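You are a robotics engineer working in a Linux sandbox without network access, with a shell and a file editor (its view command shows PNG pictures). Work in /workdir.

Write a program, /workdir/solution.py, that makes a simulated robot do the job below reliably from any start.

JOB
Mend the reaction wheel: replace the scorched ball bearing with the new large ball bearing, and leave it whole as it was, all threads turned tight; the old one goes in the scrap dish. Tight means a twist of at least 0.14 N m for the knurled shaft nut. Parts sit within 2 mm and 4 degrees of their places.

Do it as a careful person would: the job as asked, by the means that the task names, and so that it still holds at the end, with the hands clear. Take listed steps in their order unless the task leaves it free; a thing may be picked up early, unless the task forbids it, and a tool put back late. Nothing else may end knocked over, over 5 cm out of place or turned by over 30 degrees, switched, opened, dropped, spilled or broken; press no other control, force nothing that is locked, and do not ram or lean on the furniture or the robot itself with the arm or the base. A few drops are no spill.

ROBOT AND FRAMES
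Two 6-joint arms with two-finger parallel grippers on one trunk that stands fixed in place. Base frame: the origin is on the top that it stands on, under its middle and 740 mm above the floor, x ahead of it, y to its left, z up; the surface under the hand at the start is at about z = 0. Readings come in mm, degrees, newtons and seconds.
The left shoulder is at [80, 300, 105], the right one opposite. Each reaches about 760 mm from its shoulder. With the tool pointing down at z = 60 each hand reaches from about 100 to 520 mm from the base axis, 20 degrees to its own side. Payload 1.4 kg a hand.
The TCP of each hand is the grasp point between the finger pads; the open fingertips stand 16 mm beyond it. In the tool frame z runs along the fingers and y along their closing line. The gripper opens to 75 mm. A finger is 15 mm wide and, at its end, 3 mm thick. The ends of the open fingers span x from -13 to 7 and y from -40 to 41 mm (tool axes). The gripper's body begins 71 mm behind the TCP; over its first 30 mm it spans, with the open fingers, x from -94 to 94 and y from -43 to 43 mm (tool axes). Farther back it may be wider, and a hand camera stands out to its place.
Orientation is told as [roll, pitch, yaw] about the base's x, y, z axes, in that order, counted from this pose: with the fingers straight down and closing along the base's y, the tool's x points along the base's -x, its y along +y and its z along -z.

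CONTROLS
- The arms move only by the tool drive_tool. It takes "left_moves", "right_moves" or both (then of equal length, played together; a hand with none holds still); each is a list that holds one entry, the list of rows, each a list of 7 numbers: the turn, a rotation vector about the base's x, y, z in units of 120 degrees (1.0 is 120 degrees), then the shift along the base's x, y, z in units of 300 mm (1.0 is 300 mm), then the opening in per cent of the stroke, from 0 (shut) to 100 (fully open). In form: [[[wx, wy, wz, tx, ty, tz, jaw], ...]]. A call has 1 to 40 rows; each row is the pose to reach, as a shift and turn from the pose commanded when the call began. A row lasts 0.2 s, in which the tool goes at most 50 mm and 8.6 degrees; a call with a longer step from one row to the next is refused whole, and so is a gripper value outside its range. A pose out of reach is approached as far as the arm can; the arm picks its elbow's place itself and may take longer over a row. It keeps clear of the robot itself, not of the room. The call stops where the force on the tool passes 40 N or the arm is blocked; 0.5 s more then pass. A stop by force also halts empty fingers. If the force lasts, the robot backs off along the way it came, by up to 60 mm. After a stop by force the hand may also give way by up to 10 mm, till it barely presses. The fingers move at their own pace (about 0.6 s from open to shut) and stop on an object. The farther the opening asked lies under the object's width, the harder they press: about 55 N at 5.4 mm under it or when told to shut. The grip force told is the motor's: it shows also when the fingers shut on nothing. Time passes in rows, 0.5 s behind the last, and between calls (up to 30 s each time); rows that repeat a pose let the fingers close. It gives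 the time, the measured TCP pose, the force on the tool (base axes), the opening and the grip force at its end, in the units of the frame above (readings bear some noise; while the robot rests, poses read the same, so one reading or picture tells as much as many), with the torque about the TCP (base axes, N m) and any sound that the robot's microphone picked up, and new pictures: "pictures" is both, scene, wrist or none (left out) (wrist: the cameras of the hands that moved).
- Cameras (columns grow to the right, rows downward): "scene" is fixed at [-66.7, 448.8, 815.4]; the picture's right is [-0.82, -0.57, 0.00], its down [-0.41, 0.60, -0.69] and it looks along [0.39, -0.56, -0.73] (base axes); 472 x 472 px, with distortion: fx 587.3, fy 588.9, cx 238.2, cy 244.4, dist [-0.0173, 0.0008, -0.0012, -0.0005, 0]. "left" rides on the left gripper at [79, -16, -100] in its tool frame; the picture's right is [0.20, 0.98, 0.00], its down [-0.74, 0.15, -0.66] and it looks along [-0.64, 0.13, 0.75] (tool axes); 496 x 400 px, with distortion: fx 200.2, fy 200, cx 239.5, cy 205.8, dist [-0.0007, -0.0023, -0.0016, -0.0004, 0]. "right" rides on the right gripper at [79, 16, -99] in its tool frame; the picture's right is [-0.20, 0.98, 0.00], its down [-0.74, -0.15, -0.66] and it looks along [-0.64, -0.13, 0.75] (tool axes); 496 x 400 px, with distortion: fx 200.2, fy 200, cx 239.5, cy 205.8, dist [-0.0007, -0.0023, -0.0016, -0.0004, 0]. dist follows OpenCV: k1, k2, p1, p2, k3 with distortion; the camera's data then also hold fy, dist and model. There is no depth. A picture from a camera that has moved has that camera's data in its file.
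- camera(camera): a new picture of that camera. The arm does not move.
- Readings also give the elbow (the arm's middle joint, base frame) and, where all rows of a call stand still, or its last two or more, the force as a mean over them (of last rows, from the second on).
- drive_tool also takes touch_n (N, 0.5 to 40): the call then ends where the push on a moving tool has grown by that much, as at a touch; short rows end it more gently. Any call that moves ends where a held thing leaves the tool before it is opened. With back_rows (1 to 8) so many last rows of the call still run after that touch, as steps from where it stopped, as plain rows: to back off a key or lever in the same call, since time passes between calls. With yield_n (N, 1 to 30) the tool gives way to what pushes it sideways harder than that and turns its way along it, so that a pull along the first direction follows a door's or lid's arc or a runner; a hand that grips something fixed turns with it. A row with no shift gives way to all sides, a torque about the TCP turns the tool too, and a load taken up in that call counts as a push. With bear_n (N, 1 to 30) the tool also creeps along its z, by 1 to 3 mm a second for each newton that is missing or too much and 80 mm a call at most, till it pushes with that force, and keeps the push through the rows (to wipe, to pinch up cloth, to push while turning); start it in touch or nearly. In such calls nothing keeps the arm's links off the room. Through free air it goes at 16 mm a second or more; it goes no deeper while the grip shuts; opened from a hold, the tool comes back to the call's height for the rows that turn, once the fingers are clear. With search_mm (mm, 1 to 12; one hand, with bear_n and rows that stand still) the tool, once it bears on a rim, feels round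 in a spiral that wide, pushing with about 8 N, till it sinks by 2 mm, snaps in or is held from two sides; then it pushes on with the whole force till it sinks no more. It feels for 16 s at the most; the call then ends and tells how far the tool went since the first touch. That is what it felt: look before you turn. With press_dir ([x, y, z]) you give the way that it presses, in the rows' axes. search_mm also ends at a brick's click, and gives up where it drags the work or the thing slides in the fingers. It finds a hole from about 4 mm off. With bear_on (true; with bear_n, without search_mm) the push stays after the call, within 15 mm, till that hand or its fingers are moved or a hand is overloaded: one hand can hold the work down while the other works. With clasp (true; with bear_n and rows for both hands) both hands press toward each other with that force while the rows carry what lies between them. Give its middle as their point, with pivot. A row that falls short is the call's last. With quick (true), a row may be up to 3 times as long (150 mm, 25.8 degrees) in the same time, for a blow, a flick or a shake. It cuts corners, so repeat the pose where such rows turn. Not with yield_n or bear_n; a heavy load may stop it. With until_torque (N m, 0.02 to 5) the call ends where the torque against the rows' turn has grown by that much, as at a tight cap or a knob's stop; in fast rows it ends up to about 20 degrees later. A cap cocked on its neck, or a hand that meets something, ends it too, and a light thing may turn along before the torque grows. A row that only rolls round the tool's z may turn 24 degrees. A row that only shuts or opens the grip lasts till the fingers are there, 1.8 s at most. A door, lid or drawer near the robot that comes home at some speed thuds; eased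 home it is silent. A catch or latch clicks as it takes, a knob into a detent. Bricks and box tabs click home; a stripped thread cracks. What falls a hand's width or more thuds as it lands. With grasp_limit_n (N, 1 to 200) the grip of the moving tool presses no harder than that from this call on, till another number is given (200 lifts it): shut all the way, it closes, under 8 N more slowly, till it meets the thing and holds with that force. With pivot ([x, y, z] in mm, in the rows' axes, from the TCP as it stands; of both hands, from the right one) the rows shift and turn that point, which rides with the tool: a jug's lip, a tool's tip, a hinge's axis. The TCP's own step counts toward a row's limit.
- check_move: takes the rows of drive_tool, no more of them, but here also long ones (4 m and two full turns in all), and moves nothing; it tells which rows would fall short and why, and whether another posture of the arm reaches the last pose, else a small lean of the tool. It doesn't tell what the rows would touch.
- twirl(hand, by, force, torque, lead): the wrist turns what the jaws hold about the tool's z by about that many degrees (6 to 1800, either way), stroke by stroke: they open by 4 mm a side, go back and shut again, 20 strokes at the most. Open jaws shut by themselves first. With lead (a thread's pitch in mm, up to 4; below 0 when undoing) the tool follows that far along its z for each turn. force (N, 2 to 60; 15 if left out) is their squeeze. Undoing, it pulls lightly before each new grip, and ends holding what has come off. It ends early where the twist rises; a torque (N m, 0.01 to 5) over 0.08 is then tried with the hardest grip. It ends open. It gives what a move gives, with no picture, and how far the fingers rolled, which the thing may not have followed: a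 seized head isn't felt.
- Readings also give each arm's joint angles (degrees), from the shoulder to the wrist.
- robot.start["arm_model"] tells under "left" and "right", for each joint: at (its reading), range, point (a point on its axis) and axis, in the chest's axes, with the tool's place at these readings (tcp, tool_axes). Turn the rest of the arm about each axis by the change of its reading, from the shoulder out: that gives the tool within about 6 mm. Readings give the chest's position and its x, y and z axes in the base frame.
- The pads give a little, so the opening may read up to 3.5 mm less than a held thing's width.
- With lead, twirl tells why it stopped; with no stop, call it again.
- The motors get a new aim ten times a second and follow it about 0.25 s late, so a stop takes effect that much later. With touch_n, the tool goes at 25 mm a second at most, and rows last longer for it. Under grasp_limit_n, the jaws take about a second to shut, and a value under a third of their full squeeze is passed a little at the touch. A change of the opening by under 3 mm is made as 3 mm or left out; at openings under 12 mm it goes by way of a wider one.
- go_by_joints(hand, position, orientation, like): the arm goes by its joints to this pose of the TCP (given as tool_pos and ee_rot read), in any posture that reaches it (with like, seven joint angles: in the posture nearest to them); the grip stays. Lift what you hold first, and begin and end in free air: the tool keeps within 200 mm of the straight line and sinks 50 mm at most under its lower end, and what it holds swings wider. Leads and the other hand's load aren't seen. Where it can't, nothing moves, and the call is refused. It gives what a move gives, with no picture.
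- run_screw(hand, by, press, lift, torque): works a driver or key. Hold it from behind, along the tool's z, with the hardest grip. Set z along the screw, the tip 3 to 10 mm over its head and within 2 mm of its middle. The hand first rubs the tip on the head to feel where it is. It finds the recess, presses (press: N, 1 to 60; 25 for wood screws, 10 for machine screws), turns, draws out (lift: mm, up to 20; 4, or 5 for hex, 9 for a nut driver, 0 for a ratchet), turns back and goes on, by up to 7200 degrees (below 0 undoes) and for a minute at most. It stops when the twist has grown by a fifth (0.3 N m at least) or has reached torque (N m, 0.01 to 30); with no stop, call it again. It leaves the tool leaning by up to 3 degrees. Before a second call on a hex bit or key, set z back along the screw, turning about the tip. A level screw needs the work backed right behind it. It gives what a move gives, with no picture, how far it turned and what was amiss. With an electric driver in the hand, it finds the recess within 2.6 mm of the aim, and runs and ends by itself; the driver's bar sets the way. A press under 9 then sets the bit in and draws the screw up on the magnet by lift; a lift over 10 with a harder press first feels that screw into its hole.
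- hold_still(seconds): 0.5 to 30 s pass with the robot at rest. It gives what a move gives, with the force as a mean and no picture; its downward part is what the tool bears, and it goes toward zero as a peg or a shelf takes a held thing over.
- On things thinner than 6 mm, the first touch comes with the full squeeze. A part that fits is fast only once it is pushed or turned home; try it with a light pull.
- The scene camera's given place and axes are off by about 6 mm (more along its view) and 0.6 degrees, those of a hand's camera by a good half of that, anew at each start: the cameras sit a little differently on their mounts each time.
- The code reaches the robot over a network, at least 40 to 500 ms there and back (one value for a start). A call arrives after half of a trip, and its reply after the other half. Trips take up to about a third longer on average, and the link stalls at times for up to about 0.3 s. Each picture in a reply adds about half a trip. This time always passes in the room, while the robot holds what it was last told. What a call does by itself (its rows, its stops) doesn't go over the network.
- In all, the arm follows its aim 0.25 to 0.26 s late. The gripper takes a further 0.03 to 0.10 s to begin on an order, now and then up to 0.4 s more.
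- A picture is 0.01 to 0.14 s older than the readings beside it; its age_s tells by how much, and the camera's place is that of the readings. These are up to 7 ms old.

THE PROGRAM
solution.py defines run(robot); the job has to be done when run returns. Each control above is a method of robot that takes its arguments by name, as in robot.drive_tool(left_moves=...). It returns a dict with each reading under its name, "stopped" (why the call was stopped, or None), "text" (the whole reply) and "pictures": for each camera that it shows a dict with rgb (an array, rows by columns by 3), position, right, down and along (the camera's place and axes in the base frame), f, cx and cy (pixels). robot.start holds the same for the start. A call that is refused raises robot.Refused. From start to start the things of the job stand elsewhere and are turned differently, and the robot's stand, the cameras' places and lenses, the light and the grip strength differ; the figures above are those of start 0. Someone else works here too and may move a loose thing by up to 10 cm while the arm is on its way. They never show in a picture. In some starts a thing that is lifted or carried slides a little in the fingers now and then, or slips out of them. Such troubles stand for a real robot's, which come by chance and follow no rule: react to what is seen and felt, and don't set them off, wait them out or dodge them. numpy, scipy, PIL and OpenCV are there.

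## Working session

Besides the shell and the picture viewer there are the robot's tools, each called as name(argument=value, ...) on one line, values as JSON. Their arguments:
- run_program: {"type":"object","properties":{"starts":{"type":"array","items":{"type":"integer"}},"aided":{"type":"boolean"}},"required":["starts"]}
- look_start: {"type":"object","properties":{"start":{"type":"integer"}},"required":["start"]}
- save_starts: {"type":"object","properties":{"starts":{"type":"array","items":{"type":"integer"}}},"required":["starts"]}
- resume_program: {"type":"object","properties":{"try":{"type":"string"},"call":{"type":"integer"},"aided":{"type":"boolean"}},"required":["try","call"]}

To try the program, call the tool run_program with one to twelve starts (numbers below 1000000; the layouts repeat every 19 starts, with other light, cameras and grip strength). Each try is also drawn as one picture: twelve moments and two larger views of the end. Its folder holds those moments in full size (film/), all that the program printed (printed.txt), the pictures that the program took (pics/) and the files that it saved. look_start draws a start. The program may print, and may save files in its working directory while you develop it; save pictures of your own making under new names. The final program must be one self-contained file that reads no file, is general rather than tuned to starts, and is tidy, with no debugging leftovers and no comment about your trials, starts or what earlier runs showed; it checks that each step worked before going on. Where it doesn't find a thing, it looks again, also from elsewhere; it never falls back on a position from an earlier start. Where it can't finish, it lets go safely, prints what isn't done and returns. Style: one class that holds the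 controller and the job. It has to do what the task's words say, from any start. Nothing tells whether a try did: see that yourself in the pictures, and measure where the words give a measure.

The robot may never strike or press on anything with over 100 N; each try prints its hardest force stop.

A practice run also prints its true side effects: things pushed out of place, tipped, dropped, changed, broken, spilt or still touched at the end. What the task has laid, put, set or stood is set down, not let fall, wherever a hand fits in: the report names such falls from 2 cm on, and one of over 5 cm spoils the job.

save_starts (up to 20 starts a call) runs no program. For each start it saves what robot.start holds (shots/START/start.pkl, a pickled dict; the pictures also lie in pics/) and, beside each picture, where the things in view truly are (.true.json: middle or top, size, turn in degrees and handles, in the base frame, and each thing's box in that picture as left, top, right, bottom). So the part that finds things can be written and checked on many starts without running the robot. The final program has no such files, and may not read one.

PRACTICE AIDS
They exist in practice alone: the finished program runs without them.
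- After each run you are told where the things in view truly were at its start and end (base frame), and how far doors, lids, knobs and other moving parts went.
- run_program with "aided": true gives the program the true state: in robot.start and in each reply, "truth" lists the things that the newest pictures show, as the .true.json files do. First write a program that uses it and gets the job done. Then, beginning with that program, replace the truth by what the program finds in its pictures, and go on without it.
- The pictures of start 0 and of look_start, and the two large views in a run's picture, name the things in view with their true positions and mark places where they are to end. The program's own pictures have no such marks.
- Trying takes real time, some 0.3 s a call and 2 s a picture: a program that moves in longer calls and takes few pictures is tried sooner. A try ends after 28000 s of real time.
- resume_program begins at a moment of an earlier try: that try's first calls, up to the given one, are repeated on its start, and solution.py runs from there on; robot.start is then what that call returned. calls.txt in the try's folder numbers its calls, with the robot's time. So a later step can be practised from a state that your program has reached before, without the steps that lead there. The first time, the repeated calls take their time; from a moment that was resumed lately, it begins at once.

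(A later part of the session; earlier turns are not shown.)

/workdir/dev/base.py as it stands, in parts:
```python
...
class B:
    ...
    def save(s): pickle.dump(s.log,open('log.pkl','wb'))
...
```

run_program(starts=[0], aided=true)

```text
start 0: the program ran to its end; ended at 18 s after 7 calls; force stops 0; side effects: rw cover is still touched; picture: runs/002_start0/film.png
truly, at the start (base frame, mm): large ball bearing middle [182.0, -40.0, 5.0], turned 69.0 degrees; wheel cover middle [270.0, 80.0, 61.0], turned -90.0 degrees; scrap dish inside top [320.0, -210.0, 4.0], turned -90.0 degrees; scrap dish middle [320.0, -210.0, 11.0], turned -90.0 degrees; leaflet middle [584.0, -38.0, 133.0], turned -91.0 degrees
truly, at the end (base frame, mm): large ball bearing middle [182.0, -40.0, 5.0], turned 69.0 degrees; wheel cover middle [270.0, 80.0, 61.0], turned -90.0 degrees; scrap dish inside top [320.0, -210.0, 4.0], turned -90.0 degrees; scrap dish middle [320.0, -210.0, 11.0], turned -90.0 degrees; leaflet middle [587.0, -39.0, 133.0], turned -91.0 degrees
75]
left_ft_torque: [0.01, -0.01, -0.05]
left_width: 75.1
left_grip_force: 0.1
left_joint angles: [24.7, 35.0, 0.0, 46.7, 84.2, 95.6, 24.0]
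left_elbow: [216.1, 227.9, 321.0]
right_tool_pos: [398.4, -294.5, 119.0]
right_ee_rot: [0.6, 1.5, -0.1]
right_contact_force: [-0.1, 1.1, 0.8]
right_mean force: [-0.02, 0.13, 0.08]
right_ft_torque: [0.03, -0.04, 0.0]
right_width: 75.1
right_grip_force: 0.0
right_joint angles: [0.6, 26.3, 0.0, 73.7, 81.4, 89.4, 0.7]
right_elbow: [197.0, -298.9, 342.0]
left joints allow a turn about the tool's z of: [150.0, -90.0]
chest position: [-0.1, 0.0, 104.9]
chest axes: [[1.0, 0.0, 0.0], [0.0, 1.0, 0.0], [0.0, 0.0, 1.0]]
[{'name': 'large ball bearing', 'centre': [182.0, -40.0, 5.0], 'size': [32.0, 32.0, 10.0], 'yaw': 69.0, 'tilt': 0, 'foot_top_z': [0.0, 10.0]}, {'name': 'wheel cover', 'centre': [270.0, 80.0, 61.0], 'size': [113.0, 113.0, 86.0], 'yaw': -90.0, 'tilt': 0, 'foot_top_z': [18.0, 104.0]}, {'name': 'scrap dish inside', 'top': [320.0, -210.0, 4.0], 'size': [100.0, 70.0], 'yaw': -90.0}, {'name': 'scrap dish', 'centre': [320.0, -210.0, 11.0], 'size': [110.0, 80.0, 22.0], 'yaw': -90.0, 'tilt': 0, 'foot_top_z': [0.0, 22.0]}, {'name': 'leaflet', 'centre': [584.0, -38.0, 133.0], 'size': [420.0, 193.0, 265.0], 'yaw': -91.0, 'tilt': 0, 'foot_top_z': [0.0, 265.0]}]
 left cmd [430.  60. 200.] got [473.3, 92.9, 103.4] [-0.5, -14.5, -0.2] F [-0.8, 1.1, -0.3] w 75.1 stop None
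 left cmd [430.  60. 150.] got [476.1, 90.1, 49.6] [-0.6, -14.3, -0.3] F [3.3, -1.1, 1.3] w 75.1 stop None
 left cmd [270.  80. 200.] got [320.3, 111.2, 96.0] [0.2, 0.2, -0.1] F [1.6, -1.3, 1.0] w 75.1 stop None
 left cmd [270.  80. 140.] got [328.8, 108.7, 48.3] [-1.1, -3.4, 0.5] F [2.3, -0.1, 2.2] w 75.1 stop None
 left cmd [270.  80. 140.] got [357.1, 88.5, 49.5] [3.2, -10.6, -47.7] F [5.7, -0.7, 2.2] w 74.8 stop None
[{'name': 'large ball bearing', 'centre': [182.0, -40.0, 5.0], 'size': [32.0, 32.0, 10.0], 'yaw': 69.0, 'tilt': 0, 'foot_top_z': [0.0, 10.0]}, {'name': 'wheel cover', 'centre': [270.0, 80.0, 61.0], 'size': [113.0, 113.0, 86.0], 'yaw': -90.0, 'tilt': 0, 'foot_top_z': [18.0, 104.0]}, {'name': 'scrap dish inside', 'top': [320.0, -210.0, 4.0], 'size': [100.0, 70.0], 'yaw': -90.0}, {'name': 'scrap dish', 'centre': [320.0, -210.0, 11.0], 'size': [110.0, 80.0, 22.0], 'yaw': -90.0, 'tilt': 0, 'foot_top_z': [0.0, 22.0]}, {'name': 'leaflet', 'centre': [587.0, -39.0, 133.0], 'size': [420.0, 193.0, 265.0], 'yaw': -91.0, 'tilt': 0, 'foot_top_z': [0.0, 265.0]}]
```

```bash
cd /workdir; ls runs runs/002_start0 runs/002_start0/*/; head -c 2500 runs/002_start0/printed.txt | tail -c 1800; cat runs/002_start0/calls.txt | cut -c1-300; grep -n "cmd\|short\|reach" runs/002_start0/printed.txt
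```

```text
runs:
002_start0

runs/002_start0:
calls.txt
film
film.png
log.pkl
pics
printed.txt
solution.py

runs/002_start0/film/:
00_0s.png
01_0s.png
02_4s.png
03_4s.png
04_12s.png
05_12s.png
06_14s.png
07_14s.png
08_18s.png
09_18s.png
10_18s.png
11_18s.png

runs/002_start0/pics/:
000_left.json
000_left.png
000_right.json
000_right.png
000_scene.json
000_scene.png
002_left.json
002_left.png
002_scene.json
002_scene.png
003_left.json
003_left.png
004_left.json
004_left.png
005_left.json
005_left.png
007_left.json
007_left.png
007_scene.json
007_scene.png
008_left.json
008_left.png
008_scene.json
008_scene.png
, 155.3] [-0.4, 0.9, -0.1] F [3.5, 0.1, 0.6] w 75.1 stop None
clock: 1.4
left_tool_pos: [376.8, 280.8, 155.3]
left_ee_rot: [-0.4, 0.9, -0.1]
left_contact_force: [3.5, 0.1, 0.6]
left_ft_torque: [-0.03, 0.0, -0.01]
left_width: 75.1
left_grip_force: 0.1
left_joint angles: [2.9, 21.5, 0.0, 72.1, 87.3, 89.5, 2.7]
left_elbow: [176.9, 294.0, 351.0]
left hand out of reach, approached as far as the arm can: row 3 (row 3: joint 4 at its end (1 is at the shoulder); short by 18.0 mm and 0.0 degrees)
right_tool_pos: [398.4, -294.4, 119.0]
right_ee_rot: [0.6, 1.5, -0.1]
right_contact_force: [0.0, 0.7, -0.3]
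right_ft_torque: [0.08, -0.01, -0.02]
right_width: 75.1
right_grip_force: 0.1
right_joint angles: [0.6, 26.3, 0.0, 73.7, 81.4, 89.4, 0.7]
right_elbow: [197.0, -298.9, 342.0]
left joints allow a turn about the tool's z of: [120.0, -120.0]
chest position: [-0.1, 0.0, 104.9]
chest axes: [[1.0, 0.0, 0.0], [0.0, 1.0, 0.0], [0.0, 0.0, 1.0]]
['stopped', 'text', 'clock', 'left_tool_pos', 'left_ee_rot', 'left_contact_force', 'left_ft_torque', 'left_width', 'left_grip_force', 'left_joint angles', 'left_elbow', 'left hand out of reach, approached as far as the arm can', 'right_tool_pos', 'right_ee_rot', 'right_contact_force', 'right_ft_torque', 'right_width', 'right_grip_force', 'right_joint angles', 'right_elbow', "left joints allow a turn about the tool's z of", 'chest position', 'chest axes', 'truth', 'pictures']
 left cmd [400.  90. 270.] got [445.2, 120.9, 172.4] [-0.7, -15.1, 0.1] F [-3.0, 2.6, -2.7] w 75.1 stop None
clock: 4.1
left_tool_pos: [445.2, 120.9, 172.4]
left_ee_rot: [-0.7, -15.1, 0.1]
left_contact_force: [-3.0, 2.6, -2.7]
left_mean force: [-3.88, 2.13, -2.75]
left_ft_torque: [0.01, -0.01, -0.05]
left_width: 75.1
left_grip_force: 0.1
left_joint angles: [24.7, 35.0, 0.0, 46.7,1 1.4 s drive_tool
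2 4.1 s drive_tool
3 6.7 s drive_tool
4 8.7 s drive_tool
5 11.7 s drive_tool
6 13.9 s drive_tool
7 17.5 s drive_tool
2: left cmd [330. 250. 260.] got [376.8, 280.8, 155.3] [-0.4, 0.9, -0.1] F [3.5, 0.1, 0.6] w 75.1 stop None
12:left hand out of reach, approached as far as the arm can: row 3 (row 3: joint 4 at its end (1 is at the shoulder); short by 18.0 mm and 0.0 degrees)
24:['stopped', 'text', 'clock', 'left_tool_pos', 'left_ee_rot', 'left_contact_force', 'left_ft_torque', 'left_width', 'left_grip_force', 'left_joint angles', 'left_elbow', 'left hand out of reach, approached as far as the arm can', 'right_tool_pos', 'right_ee_rot', 'right_contact_force', 'right_ft_torque', 'right_width', 'right_grip_force', 'right_joint angles', 'right_elbow', "left joints allow a turn about the tool's z of", 'chest position', 'chest axes', 'truth', 'pictures']
25: left cmd [400.  90. 270.] got [445.2, 120.9, 172.4] [-0.7, -15.1, 0.1] F [-3.0, 2.6, -2.7] w 75.1 stop None
49: left cmd [430.  60. 200.] got [473.3, 92.9, 103.4] [-0.5, -14.5, -0.2] F [-0.8, 1.1, -0.3] w 75.1 stop None
50: left cmd [430.  60. 150.] got [476.1, 90.1, 49.6] [-0.6, -14.3, -0.3] F [3.3, -1.1, 1.3] w 75.1 stop None
51: left cmd [270.  80. 200.] got [320.3, 111.2, 96.0] [0.2, 0.2, -0.1] F [1.6, -1.3, 1.0] w 75.1 stop None
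52: left cmd [270.  80. 140.] got [328.8, 108.7, 48.3] [-1.1, -3.4, 0.5] F [2.3, -0.1, 2.2] w 75.1 stop None
53: left cmd [270.  80. 140.] got [357.1, 88.5, 49.5] [3.2, -10.6, -47.7] F [5.7, -0.7, 2.2] w 74.8 stop None
```

View /workdir/runs/002_start0/film.png

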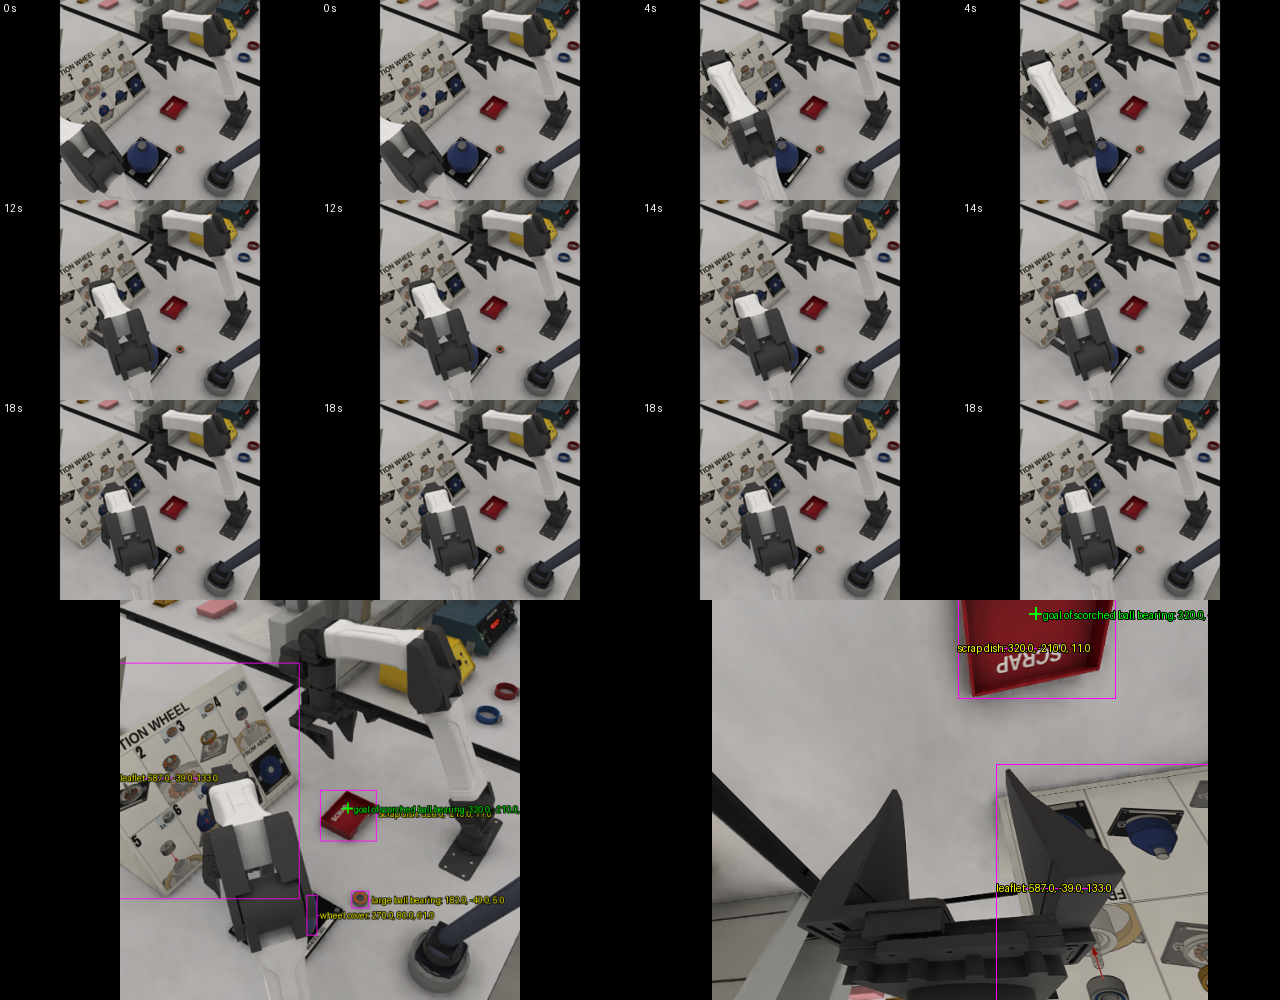

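```bash
cd /workdir; cat > dev/mont.py <<'E'
import sys
from PIL import Image, ImageDraw
# usage: mont.py out cols scale [crop=x0,y0,x1,y1] files...
out,cols,sc=sys.argv[1],int(sys.argv[2]),float(sys.argv[3]); fs=sys.argv[4:]; crop=None; flip=False
if fs[0]=='flip': flip=True; fs=fs[1:]
if fs[0].startswith('crop='): crop=tuple(map(int,fs[0][5:].split(','))); fs=fs[1:]
ims=[]
for f in fs:
    im=Image.open(f).convert('RGB')
    if crop: im=im.crop(crop)
    if flip: im=im.rotate(180)
    im=im.resize((int(im.width*sc),int(im.height*sc)),Image.LANCZOS)
    ImageDraw.Draw(im).text((3,3),'/'.join(f.split('/')[-3:]).replace('/pics','').replace('.png',''),fill=(255,255,0)); ims.append(im)
w=max(i.width for i in ims);h=max(i.height for i in ims)
W=Image.new('RGB',(w*min(cols,len(ims)),h*((len(ims)+cols-1)//cols)))
for k,i in enumerate(ims): W.paste(i,(w*(k%cols),h*(k//cols)))
W.save(out)
E
python3 dev/mont.py /tmp/a.png 2 1.7 flip runs/002_start0/pics/00[2345]_left.png
```

```text
(no output)
```

View /tmp/a.png

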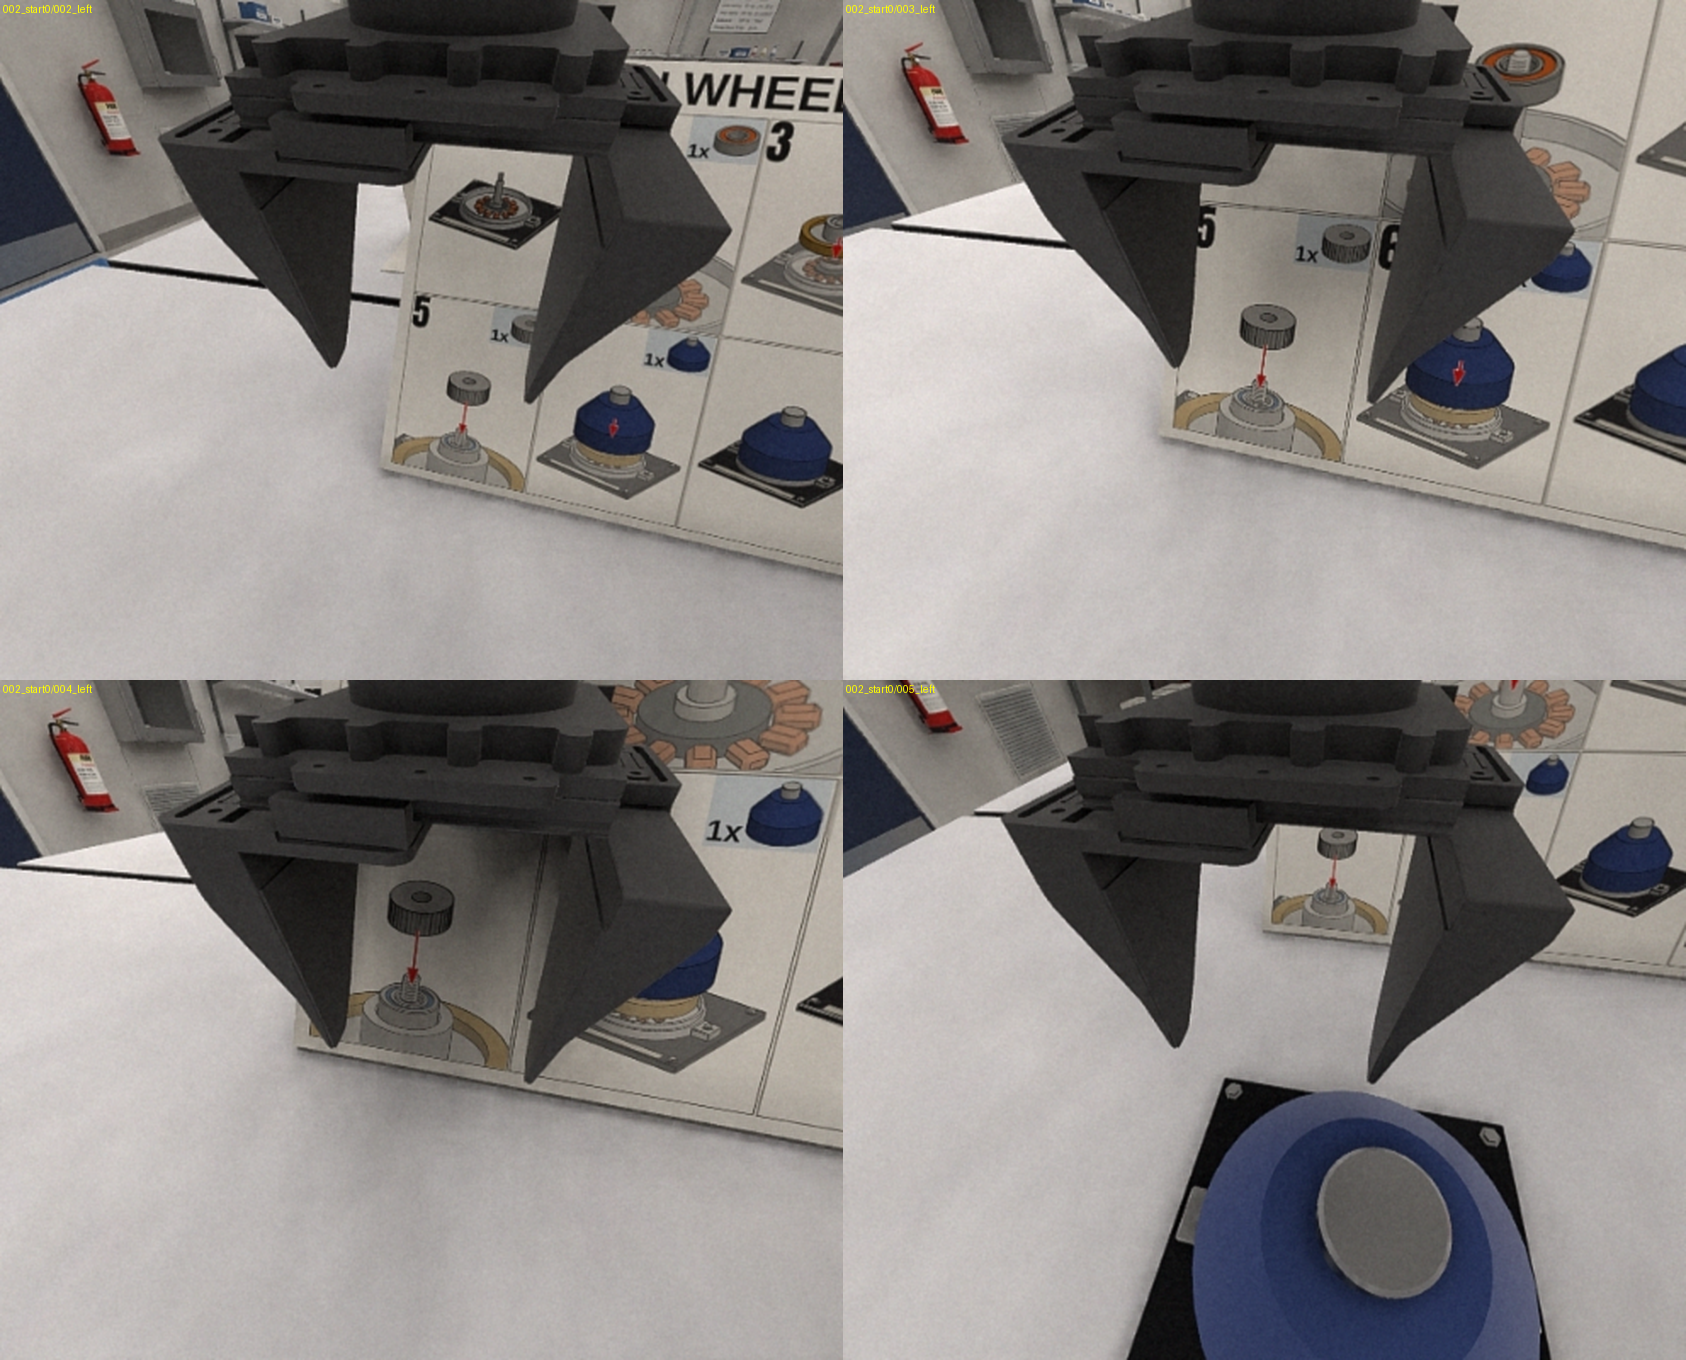

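```bash
cd /workdir; cat > dev/kin.py <<'E'
import numpy as np
from scipy.spatial.transform import Rotation as Rot
R0=np.diag([-1.,1.,-1.])
def rot(rpy): return Rot.from_euler('xyz',rpy,degrees=True).as_matrix()@R0
def rpy(R): return Rot.from_matrix(R@R0).as_euler('xyz',degrees=True)
def expm(w):
    t=np.linalg.norm(w)
    if t<1e-12: return np.eye(3)
    x,y,z=w/t; K=np.array([[0,-z,y],[z,0,-x],[-y,x,0]])
    return np.eye(3)+np.sin(t)*K+(1-np.cos(t))*K@K
def logm(R): return Rot.from_matrix(R).as_rotvec()
class Chain:
    def __init__(s,start,h):
        m=start['arm_model'][h]; c=np.array(start['chest position'],float); A=np.array(start['chest axes'],float).T
        s.idx=[i for i,a in enumerate(m['axis']) if np.linalg.norm(a)>.5]
        s.q0=np.array(m['at'])[s.idx]; s.rng=np.array(m['range'])[s.idx]
        s.pt=np.array(m['point'])[s.idx]@A.T+c; ax=np.array(m['axis'])[s.idx]@A.T; s.ax=ax/np.linalg.norm(ax,axis=1)[:,None]
        s.tcp=A@np.array(m['tcp'])+c; s.R=Rot.from_matrix(A@np.array(m['tool_axes']).T).as_matrix()
    def fk(s,q,full=False):
        R=np.eye(3); t=np.zeros(3); P=[];A=[]
        for a,p,d in zip(s.ax,s.pt,np.radians(q-s.q0)):
            P.append(R@p+t); A.append(R@a)
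            Q=expm(a*d); t=t+R@(p-Q@p); R=R@Q
        p=R@s.tcp+t
        if full: return p,R@s.R,np.array(P),np.array(A)
        return p,R@s.R
    def jac(s,q):
        p,R,P,A=s.fk(q,True)
        return np.vstack([np.cross(A,p-P).T,A.T])
    def ik(s,p,R,q=None):
        q=s.q0.copy() if q is None else np.array(q,float)
        for _ in range(40):
            a,B,P,A=s.fk(q,True); e=np.r_[p-a,200*logm(R@B.T)]
            if np.abs(e).max()<.01: break
            J=np.vstack([np.cross(A,a-P).T,200*A.T])
            d=np.degrees(np.linalg.solve(J.T@J+4*np.eye(6),J.T@e)); q=q+d*min(1,25/np.abs(d).max())
        return q,np.abs(e).max()
    def margin(s,q): return np.minimum(q-s.rng[:,0],s.rng[:,1]-q)
E
python3 - <<'E'
import sys; sys.path.insert(0,'dev')
from kin import *
import pickle
st=pickle.load(open('shots/0/start.pkl','rb')); C=Chain(st,'left')
for t,o in pickle.load(open('runs/002_start0/log.pkl','rb')):
    p,R=C.fk(np.array(o['left_joint angles'])[C.idx]); print(p.round(1),rpy(R).round(1),o['left_tool_pos'],o['left_ee_rot'],o['left_joint angles'])
print('max z per radius / outward lean')
for r in [80,100,130,160,200,240,280,310,340,380,420,460]:
    row=[]
    for lean in [-10,0,5,10,15,20,30]:
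        zs=[]
        q=None
        for z in range(0,320,5):
            q,e=C.ik(np.array([60+r,300,z]),rot([0,-lean,0]),q)
            if e<.1 and C.margin(q).min()>0: zs.append(z)
        row.append((min(zs),max(zs)) if zs else None)
    print(r,row)
E
```

```text
[376.6 280.5 155.5] [-0.5  0.9 -0.2] [376.8, 280.8, 155.3] [-0.4, 0.9, -0.1] [2.9, 21.5, 0.0, 72.1, 87.3, 89.5, 2.7]
[445.4 121.  172.2] [ -0.7 -15.1   0.1] [445.2, 120.9, 172.4] [-0.7, -15.1, 0.1] [24.7, 35.0, 0.0, 46.7, 84.2, 95.6, 24.0]
[473.3  93.  103.3] [ -0.5 -14.5  -0.3] [473.3, 92.9, 103.4] [-0.5, -14.5, -0.2] [26.4, 42.3, 0.0, 50.7, 73.7, 95.9, 25.4]
[475.8  90.1  49.3] [ -0.6 -14.3  -0.3] [476.1, 90.1, 49.6] [-0.6, -14.3, -0.3] [26.5, 42.3, 0.0, 63.0, 61.6, 95.7, 25.5]
[320.4 111.6  96. ] [ 0.2  0.2 -0. ] [320.3, 111.2, 96.0] [0.2, 0.2, -0.1] [31.8, 19.4, 0.0, 88.4, 72.5, 90.1, 31.8]
[328.1 108.5  47.6] [-1.  -3.3  0.5] [328.8, 108.7, 48.3] [-1.1, -3.4, 0.5] [31.9, 19.5, 0.0, 98.9, 58.3, 90.9, 32.3]
[356.9  88.8  49.2] [  3.1 -10.5 -47.6] [357.1, 88.5, 49.5] [3.2, -10.6, -47.7] [37.2, 21.3, 0.0, 95.7, 52.1, 91.2, -10.2]
max z per radius / outward lean
80 [(0, 120), (0, 135), (0, 145), (0, 150), (0, 160), (0, 170), (0, 200)]
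100 [(0, 130), (0, 145), (0, 155), (0, 165), (0, 180), (0, 190), (0, 225)]
130 [(0, 140), (0, 160), (0, 175), (0, 185), (0, 200), (0, 215), (0, 250)]
160 [(0, 145), (0, 170), (0, 185), (0, 200), (0, 215), (0, 230), (0, 270)]
200 [(0, 145), (0, 175), (0, 195), (0, 210), (0, 230), (0, 245), (0, 290)]
240 [(0, 140), (0, 175), (0, 195), (0, 215), (0, 235), (0, 255), (0, 300)]
280 [(0, 130), (0, 170), (0, 195), (0, 215), (0, 235), (0, 260), (0, 305)]
310 [(0, 115), (0, 165), (0, 185), (0, 210), (0, 235), (0, 255), (0, 305)]
340 [(0, 95), (0, 150), (0, 175), (0, 200), (0, 225), (0, 250), (0, 300)]
380 [(0, 60), (0, 125), (0, 155), (0, 185), (0, 210), (0, 235), (0, 290)]
420 [(0, 5), (0, 90), (0, 125), (0, 155), (0, 185), (0, 215), (0, 270)]
460 [None, (0, 30), (0, 75), (0, 115), (0, 150), (0, 185), (0, 240)]
```

```bash
cd /workdir; cat > dev/base.py <<'E'
import numpy as np, pickle
from kin import *
np.set_printoptions(precision=2,suppress=True,linewidth=200)
class B:
    def __init__(s,robot):
        s.r=robot; s.last=robot.start; s.n=0; s.log=[('start',robot.start)]
        s.cmd={h:[np.array(s.last[h+'_tool_pos'],float),rot(s.last[h+'_ee_rot'])] for h in('left','right')}
        s.jaw={h:100. if s.last[h+'_width']>73 else (0. if s.last[h+'_grip_force']>5 else s.last[h+'_width']/.75) for h in('left','right')}
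        st=robot.start if 'arm_model' in robot.start else pickle.load(open('/workdir/shots/0/start.pkl','rb'))
        s.C={h:Chain(st,h) for h in('left','right')}
    def pose(s,h): return np.array(s.last[h+'_tool_pos'],float),rot(s.last[h+'_ee_rot'])
    def q(s,h): return np.array(s.last[h+'_joint angles'])[s.C[h].idx]
    def rec(s,o,tag=''):
        s.last=o; s.log.append((tag,o))
        return o
    def save(s): pickle.dump(s.log,open('log.pkl','wb'))
    def show(s,h,tag=''):
        o=s.last; p=s.cmd[h][0]
        extra=[l for l in o['text'].split('\n') if not l.startswith(('left_','right_','clock','chest','left joints','right joints'))]
        print(len(s.log)-1,tag,h[0],'cmd',p.round(1),'got',o[h+'_tool_pos'],o[h+'_ee_rot'],'F',o.get(h+'_mean force',o[h+'_contact_force']),'T',o[h+'_ft_torque'],'w',o[h+'_width'],o[h+'_grip_force'],o['stopped'] or '',extra or '')
    def move(s,h,p=None,R=None,jaw=None,step=25.,astep=6.,hold=0,tag='',**kw):
        p0,Ra=s.cmd[h]
        p=p0 if p is None else np.array(p,float); R=Ra if R is None else R
        if jaw is not None: s.jaw[h]=jaw
        w=Rot.from_matrix(R@Ra.T).as_rotvec(degrees=True); d=p-p0
        n=int(max(1,np.ceil(np.linalg.norm(d)/step),np.ceil(np.linalg.norm(w)/astep)))
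        q=s.q(h)
        for k in range(1,n+1):
            q,e=s.C[h].ik(p0+d*k/n,expm(np.radians(w)*k/n)@Ra,q)
            if e>.1 or s.C[h].margin(q).min()<.8: print('UNREACHABLE',p,k,n,q); s.save(); raise SystemExit
        rows=[[*(w*k/n/120),*(d*k/n/300),s.jaw[h]] for k in range(1,n+1)]
        rows+=[rows[-1]]*hold
        o=s.r.drive_tool(**{h+'_moves':[[list(map(float,r)) for r in rows]]},**kw)
        s.cmd[h]=[p,R]
        s.rec(o,tag); s.show(h,tag)
        return o
    def rel(s,h,d,**kw): return s.move(h,s.cmd[h][0]+np.array(d,float),**kw)
def lean(p,a,yaw=0,h='left'):
    az=np.arctan2(p[1]-(300 if h=='left' else -300),p[0]-60)
    return expm(np.radians(a)*np.array([np.sin(az),-np.cos(az),0]))@rot([0,0,np.degrees(az)+yaw])
E
cat > solution.py <<'E'
import sys; sys.path.insert(0,'/workdir/dev')
from base import *
def run(robot):
    b=B(robot); h='left'
    b.move(h,[360,250,150])
    p=[270,80,150]
    b.move(h,p,lean(p,0),pictures='wrist',hold=1)
    for ax in range(3):
        for sg,n in((1,6),(-1,12),(1,6)):
            for k in range(n):
                d=np.zeros(3); d[ax]=sg*1.; b.rel(h,d); print('    q',b.q(h))
    for p,a,y in [([270,80,150],0,45),([270,80,150],0,90),([270,80,150],0,-45),([270,80,190],15,0),([300,50,190],15,0),([330,80,150],0,45),([330,20,150],10,0),([290,140,150],0,-30),([270,80,130],0,0),([310,120,230],25,30),([370,80,140],5,45)]:
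        b.move(h,p,lean(p,a,y),pictures='wrist',hold=1)
    b.save()
E
```

```text
(no output)
```

run_program(starts=[0], aided=true)

```text
start 0: the program ran to its end; ended at 125 s after 85 calls; force stops 0; side effects: none; picture: runs/003_start0/film.png
truly, at the start (base frame, mm): large ball bearing middle [182.0, -40.0, 5.0], turned 69.0 degrees; wheel cover middle [270.0, 80.0, 61.0], turned -90.0 degrees; scrap dish inside top [320.0, -210.0, 4.0], turned -90.0 degrees; scrap dish middle [320.0, -210.0, 11.0], turned -90.0 degrees; leaflet middle [584.0, -38.0, 133.0], turned -91.0 degrees
truly, at the end (base frame, mm): large ball bearing middle [182.0, -40.0, 5.0], turned 69.0 degrees; wheel cover middle [270.0, 80.0, 61.0], turned -90.0 degrees; scrap dish inside top [320.0, -210.0, 4.0], turned -90.0 degrees; scrap dish middle [320.0, -210.0, 11.0], turned -90.0 degrees; leaflet middle [584.0, -38.0, 133.0], turned -91.0 degrees
 got [268.6, 79.7, 142.5] [-0.3, 0.7, -46.2] F [0.2, -1.8, 0.3] T [0.03, 0.01, 0.0] w 75.1 0.1  
    q [46.4 17.5 80.5 82.7 89.7  0.2]
69  l cmd [270.  80. 145.] got [268.1, 79.7, 142.4] [-0.3, 0.8, -46.3] F [-0.5, 1.9, -1.4] T [0.0, 0.01, -0.01] w 75.1 0.1  
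    q [46.5 17.5 80.5 82.8 89.7  0.2]
70  l cmd [270.  80. 146.] got [268.6, 80.2, 142.6] [-0.3, 0.8, -46.2] F [-0.8, -0.1, -1.4] T [0.0, 0.02, 0.02] w 75.1 0.0  
    q [46.3 17.5 80.5 82.8 89.7  0.1]
71  l cmd [270.  80. 147.] got [268.4, 80.3, 142.7] [-0.3, 0.8, -46.2] F [-0.1, 0.5, -0.9] T [-0.02, 0.0, 0.01] w 75.1 0.0  
    q [46.3 17.5 80.5 82.8 89.7  0.1]
72  l cmd [270.  80. 148.] got [268.4, 80.6, 143.2] [-0.3, 0.8, -46.2] F [-1.9, 2.4, -2.0] T [-0.03, -0.05, 0.03] w 75.1 0.1  
    q [46.3 17.5 80.3 83.  89.7  0.1]
73  l cmd [270.  80. 149.] got [268.7, 80.2, 144.8] [-0.3, 0.6, -46.2] F [0.6, -1.9, 0.4] T [-0.05, -0.03, 0.01] w 75.1 0.1  
    q [46.3 17.4 80.  83.2 89.7  0.1]
74  l cmd [270.  80. 150.] got [268.6, 79.7, 146.0] [-0.3, 0.6, -46.2] F [-1.3, 1.3, -2.3] T [-0.04, 0.0, -0.01] w 75.1 0.1  
    q [46.4 17.5 79.6 83.5 89.7  0.1]
75  l cmd [270.  80. 150.] got [269.8, 78.9, 147.4] [0.3, 0.6, -2.2] F [0.7, -1.7, 0.9] T [-0.02, -0.01, -0.06] w 75.1 0.0  
76  l cmd [270.  80. 150.] got [269.7, 78.8, 148.5] [0.7, 0.1, 42.7] F [1.3, -1.4, 0.6] T [0.04, 0.03, 0.0] w 75.1 0.1  
77  l cmd [270.  80. 150.] got [271.3, 80.2, 148.3] [-0.5, 0.6, -90.4] F [1.7, -2.2, 1.4] T [0.02, -0.01, 0.0] w 75.1 0.0  
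78  l cmd [270.  80. 190.] got [269.8, 78.8, 187.2] [0.0, -14.2, -47.1] F [0.1, -0.1, -0.2] T [0.04, -0.02, -0.07] w 75.1 0.0  
79  l cmd [300.  50. 190.] got [298.4, 49.4, 190.5] [-0.1, -15.2, -46.8] F [-2.2, 1.8, -2.4] T [-0.04, -0.02, -0.02] w 75.1 0.0  
80  l cmd [330.  80. 150.] got [328.7, 80.2, 151.0] [0.1, -0.6, 4.9] F [-1.2, 1.0, -0.8] T [-0.02, -0.04, 0.0] w 75.1 0.1  
81  l cmd [330.  20. 150.] got [328.8, 24.7, 151.6] [0.2, -9.8, -45.2] F [0.5, 1.5, 0.0] T [0.03, 0.01, 0.04] w 75.1 0.1  
82  l cmd [290. 140. 150.] got [291.0, 136.2, 147.4] [-0.2, 0.1, -64.5] F [-0.4, -0.3, 0.3] T [-0.07, 0.01, 0.05] w 75.1 0.0  
83  l cmd [270.  80. 130.] got [267.8, 85.5, 131.2] [-0.2, 0.3, -46.5] F [-1.2, 2.0, -1.1] T [0.01, 0.01, -0.03] w 75.1 0.1  
84  l cmd [310. 120. 230.] got [309.0, 120.3, 226.3] [-12.1, -20.6, -4.2] F [-0.7, 0.0, -1.9] T [0.03, -0.06, -0.02] w 75.1 0.0  
85  l cmd [370.  80. 140.] got [366.8, 78.7, 141.4] [-3.9, -3.8, 8.9] F [-1.7, 0.8, -1.8] T [-0.01, 0.0, -0.06] w 75.1 0.1
```

```bash
cd /workdir; d=$(ls -d runs/* | tail -1); python3 - $d <<'E'
import sys,pickle,numpy as np
sys.path.insert(0,'dev')
from base import *
L=pickle.load(open(sys.argv[1]+'/log.pkl','rb'))
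C=Chain(L[0][1],'left')
p=np.array([270,80,150.]); R=lean(p,0); i=3
for ax in range(3):
  for sg,n in((1,6),(-1,12),(1,6)):
    for k in range(n):
        p[ax]+=sg; o=L[i][1]; i+=1
        q,_=C.ik(p,R); qm=np.array(o['left_joint angles'])[C.idx]
        if k%2: print(p-[270,80,150],np.array(o['left_tool_pos'])-[270,80,150],'dq',qm-q,o['left_contact_force'])
E
python3 dev/mont.py /tmp/a.png 4 1 flip $d/pics/0{02,7*,8*}_left.png
```

```text
[2. 0. 0.] [0.  0.7 0.2] dq [-0.19 -0.65  0.76 -0.31 -0.4   0.64] [-1.8, 0.5, -2.1]
[4. 0. 0.] [1.  0.4 0.2] dq [ 0.04 -0.68  0.89 -0.31 -0.4   0.68] [-2.8, 1.3, -1.5]
[6. 0. 0.] [2.7 0.1 0.8] dq [ 0.08 -0.71  0.84 -0.32 -0.4   0.61] [-1.9, 1.1, -1.0]
[4. 0. 0.] [ 2.9 -0.3  1.4] dq [-0.06 -0.38  0.09 -0.01 -0.4   0.38] [-1.9, 1.8, -0.6]
[2. 0. 0.] [ 2.7 -0.5  1.4] dq [-0.29 -0.05 -0.34  0.09 -0.4   0.14] [-0.3, 0.0, -0.1]
[0. 0. 0.] [ 1.2 -1.   0.1] dq [-0.23  0.28 -0.38  0.1  -0.4   0.  ] [2.3, 0.1, 0.9]
[-2.  0.  0.] [-1.2 -0.2 -1.6] dq [-0.27  0.61 -0.3   0.2  -0.4  -0.24] [2.3, -1.5, 1.4]
[-4.  0.  0.] [-2.4  0.2 -2.3] dq [-0.41  0.83 -0.43  0.3  -0.4  -0.38] [2.0, -1.4, 1.2]
[-6.  0.  0.] [-5.3 -0.5 -2.8] dq [-0.25  0.95 -0.34  0.29 -0.4  -0.32] [2.8, -2.3, 2.0]
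[-4.  0.  0.] [-5.3  0.4 -2.9] dq [-0.11  0.53  0.17  0.3  -0.4  -0.08] [0.8, -0.7, 0.4]
[-2.  0.  0.] [-4.8  1.  -3.1] dq [ 0.03  0.21  0.6   0.2  -0.4   0.06] [-0.3, -0.2, -0.3]
[0. 0. 0.] [-3.1  0.2 -1.7] dq [ 0.17 -0.02  0.62  0.1  -0.4   0.3 ] [-1.4, 1.4, -1.8]
[0. 2. 0.] [-2.6  1.  -1.2] dq [ 0.2   0.22  0.08  0.2  -0.4   0.43] [-0.8, -0.6, -0.6]
[0. 4. 0.] [-1.7  1.4 -1.2] dq [ 0.33  0.56 -0.27  0.2  -0.4   0.46] [2.1, -3.3, 0.9]
[0. 6. 0.] [-1.5  2.8 -1.9] dq [ 0.36  0.9  -0.5   0.3  -0.4   0.59] [0.4, -1.5, -0.5]
[0. 4. 0.] [-2.   2.4 -2. ] dq [ 0.23  0.56 -0.07  0.2  -0.4   0.36] [-1.1, 1.0, -0.5]
[0. 2. 0.] [-2.   2.3 -2. ] dq [ 0.    0.22  0.38  0.1  -0.4   0.13] [-0.1, -0.2, -0.2]
[0. 0. 0.] [-1.1  1.7 -1.2] dq [-0.23 -0.12  0.62 -0.   -0.4  -0.1 ] [-0.4, -1.4, 0.2]
[ 0. -2.  0.] [-1.5  0.1 -0.5] dq [-0.25 -0.46  0.77 -0.11 -0.4  -0.22] [-1.1, 1.4, -0.8]
[ 0. -4.  0.] [-0.7 -1.7  0.9] dq [-0.28 -0.61  0.63 -0.22 -0.4  -0.35] [-0.6, 1.6, -1.3]
[ 0. -6.  0.] [-0.7 -3.5  0.1] dq [-0.4  -0.66  0.8  -0.34 -0.4  -0.47] [-1.7, 2.5, -2.0]
[ 0. -4.  0.] [-0.5 -3.5  0.3] dq [-0.18 -0.31  0.33 -0.22 -0.4  -0.25] [-0.1, 0.1, -0.8]
[ 0. -2.  0.] [-0.3 -3.   0.4] dq [-0.05  0.04 -0.13 -0.01 -0.4  -0.02] [0.1, -0.1, -1.0]
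[0. 0. 0.] [ 0.5 -1.8  0.1] dq [-0.03  0.28 -0.48  0.1  -0.4   0.1 ] [-0.2, -0.9, 0.1]
[0. 0. 2.] [-0.2 -1.5  0. ] dq [-0.03  0.22  0.07 -0.28 -0.3   0.1 ] [0.2, -0.9, -0.8]
[0. 0. 4.] [-1.3 -0.3  0.8] dq [-0.03  0.15  0.62 -0.26 -0.3   0.1 ] [0.8, -1.6, -0.7]
[0. 0. 6.] [-1.3 -0.4  3.6] dq [-0.03  0.07  0.47 -0.25 -0.3   0.1 ] [-0.7, 0.5, -0.7]
[0. 0. 4.] [-1.2 -1.3  3.3] dq [ 0.07  0.15 -0.08  0.04 -0.3   0.2 ] [1.2, -0.3, 0.4]
[0. 0. 2.] [-0.9 -0.7  2.6] dq [-0.03  0.22 -0.43  0.42 -0.3   0.1 ] [0.7, -1.5, 0.5]
[0. 0. 0.] [-0.9 -0.7  0.7] dq [-0.03  0.28 -0.48  0.5  -0.3   0.1 ] [1.6, -1.5, 1.0]
[ 0.  0. -2.] [ 0.  -1.5 -1.2] dq [-0.03  0.34 -0.61  0.37 -0.3   0.1 ] [0.3, -1.9, 1.0]
[ 0.  0. -4.] [-0.4 -1.  -3.9] dq [-0.03  0.4  -0.45  0.35 -0.3   0.1 ] [0.6, -1.4, 0.9]
[ 0.  0. -6.] [-1.4 -0.3 -7.5] dq [ 0.07  0.45 -0.07  0.32 -0.3   0.2 ] [0.2, -1.8, 0.3]
[ 0.  0. -4.] [-1.4  0.2 -7.4] dq [-0.03  0.4   0.45 -0.05 -0.3   0.1 ] [-0.8, -0.1, -1.4]
[ 0.  0. -2.] [-1.6  0.6 -6.8] dq [-0.03  0.34  0.79 -0.33 -0.3   0.1 ] [-1.9, 2.4, -2.0]
[0. 0. 0.] [-1.4 -0.3 -4. ] dq [ 0.07  0.28  0.62 -0.3  -0.3   0.1 ] [-1.3, 1.3, -2.3]Traceback (most recent call last):
  File "/workdir/dev/mont.py", line 9, in <module>
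    im=Image.open(f).convert('RGB')
       ~~~~~~~~~~^^^
    fp = builtins.open(filename, "rb")
FileNotFoundError: [Errno 2] No such file or directory: 'runs/003_start0/pics/07*_left.png'
```

View /tmp/a.png

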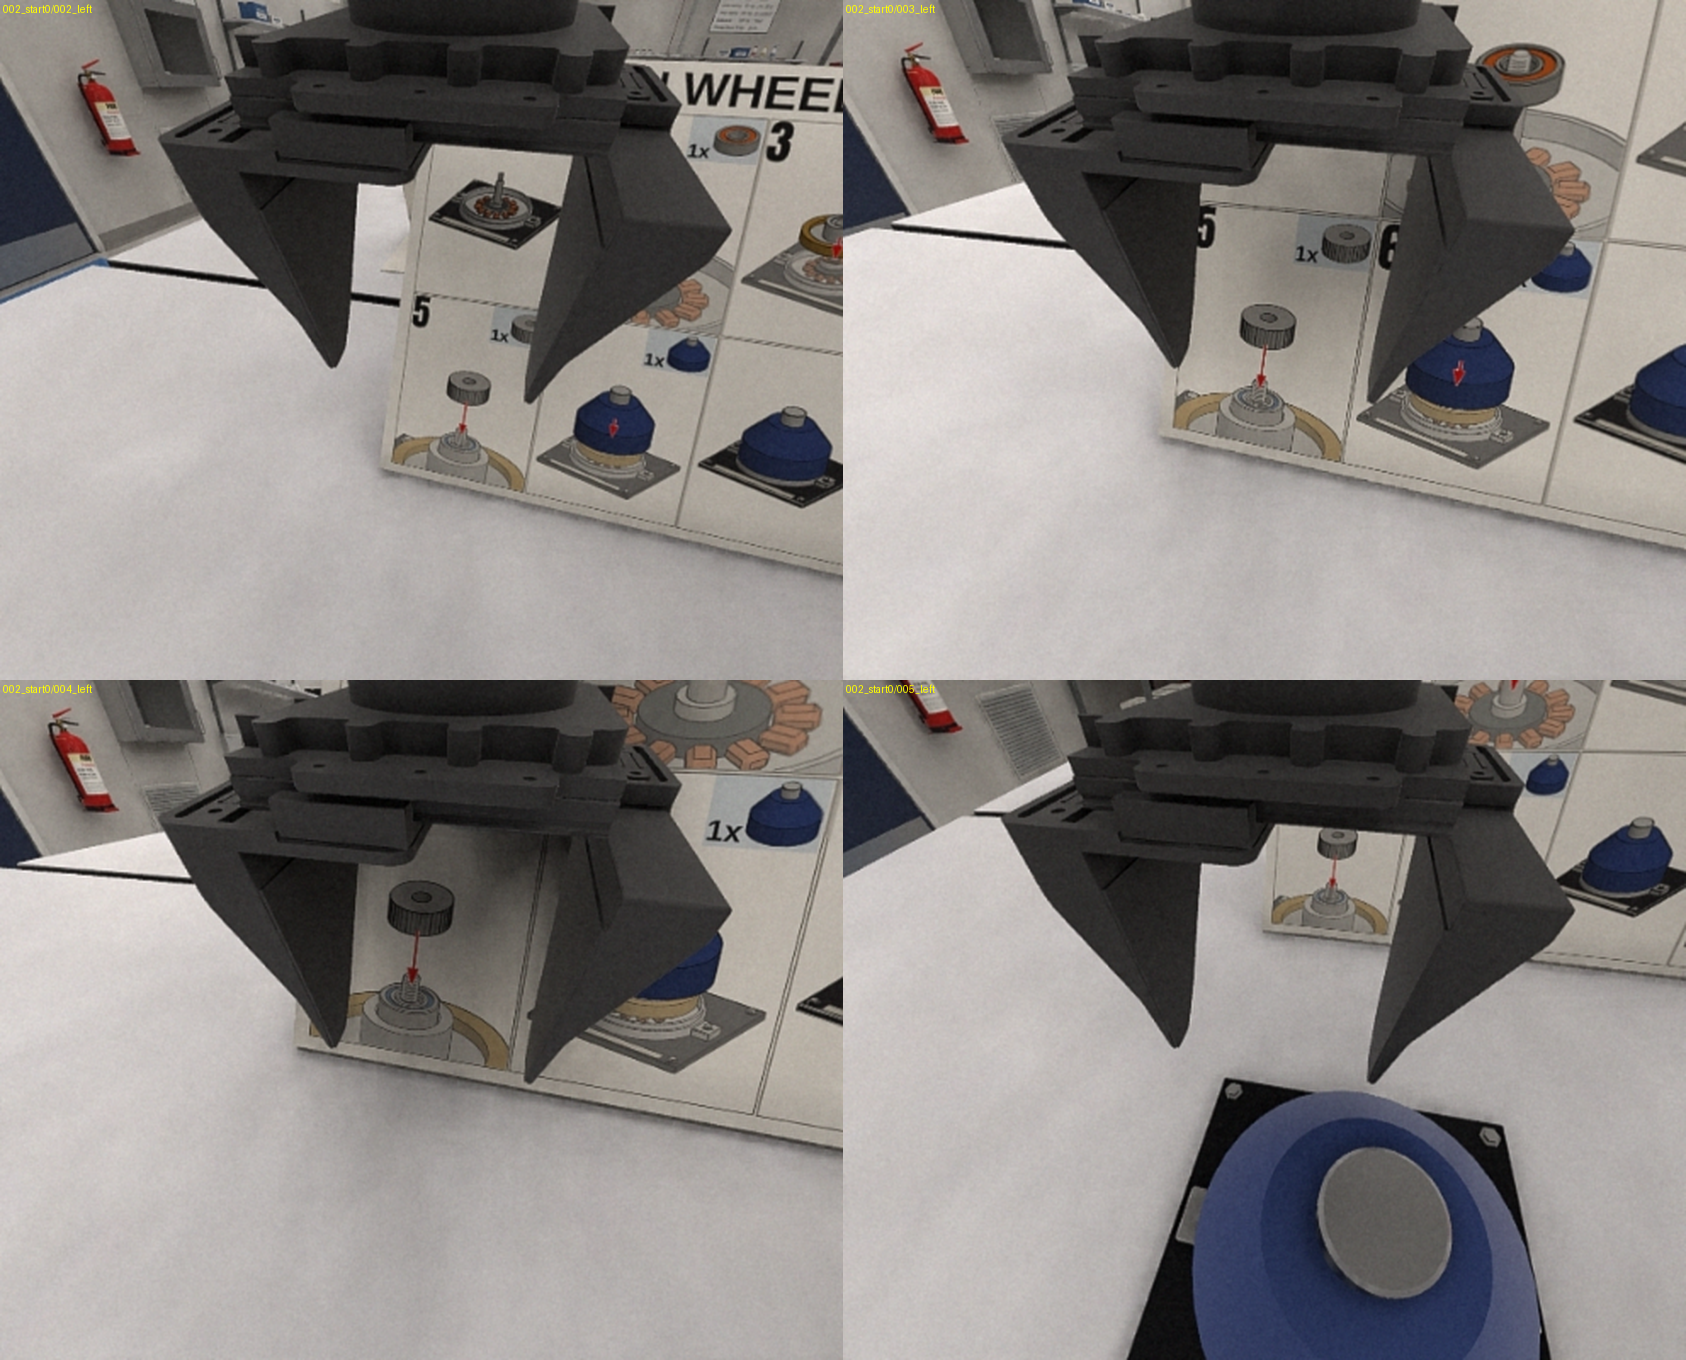

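```bash
cd /workdir; d=$(ls -d runs/* | tail -1); ls $d/pics/*left.png | tr '\n' ' '; python3 dev/mont.py /tmp/a.png 4 0.9 flip $(ls $d/pics/*_left.png | tail -12)
```

```text
runs/003_start0/pics/000_left.png runs/003_start0/pics/002_left.png runs/003_start0/pics/090_left.png runs/003_start0/pics/092_left.png runs/003_start0/pics/093_left.png runs/003_start0/pics/095_left.png runs/003_start0/pics/096_left.png runs/003_start0/pics/097_left.png runs/003_start0/pics/099_left.png runs/003_start0/pics/100_left.png runs/003_start0/pics/102_left.png runs/003_start0/pics/103_left.png runs/003_start0/pics/104_left.png 
```

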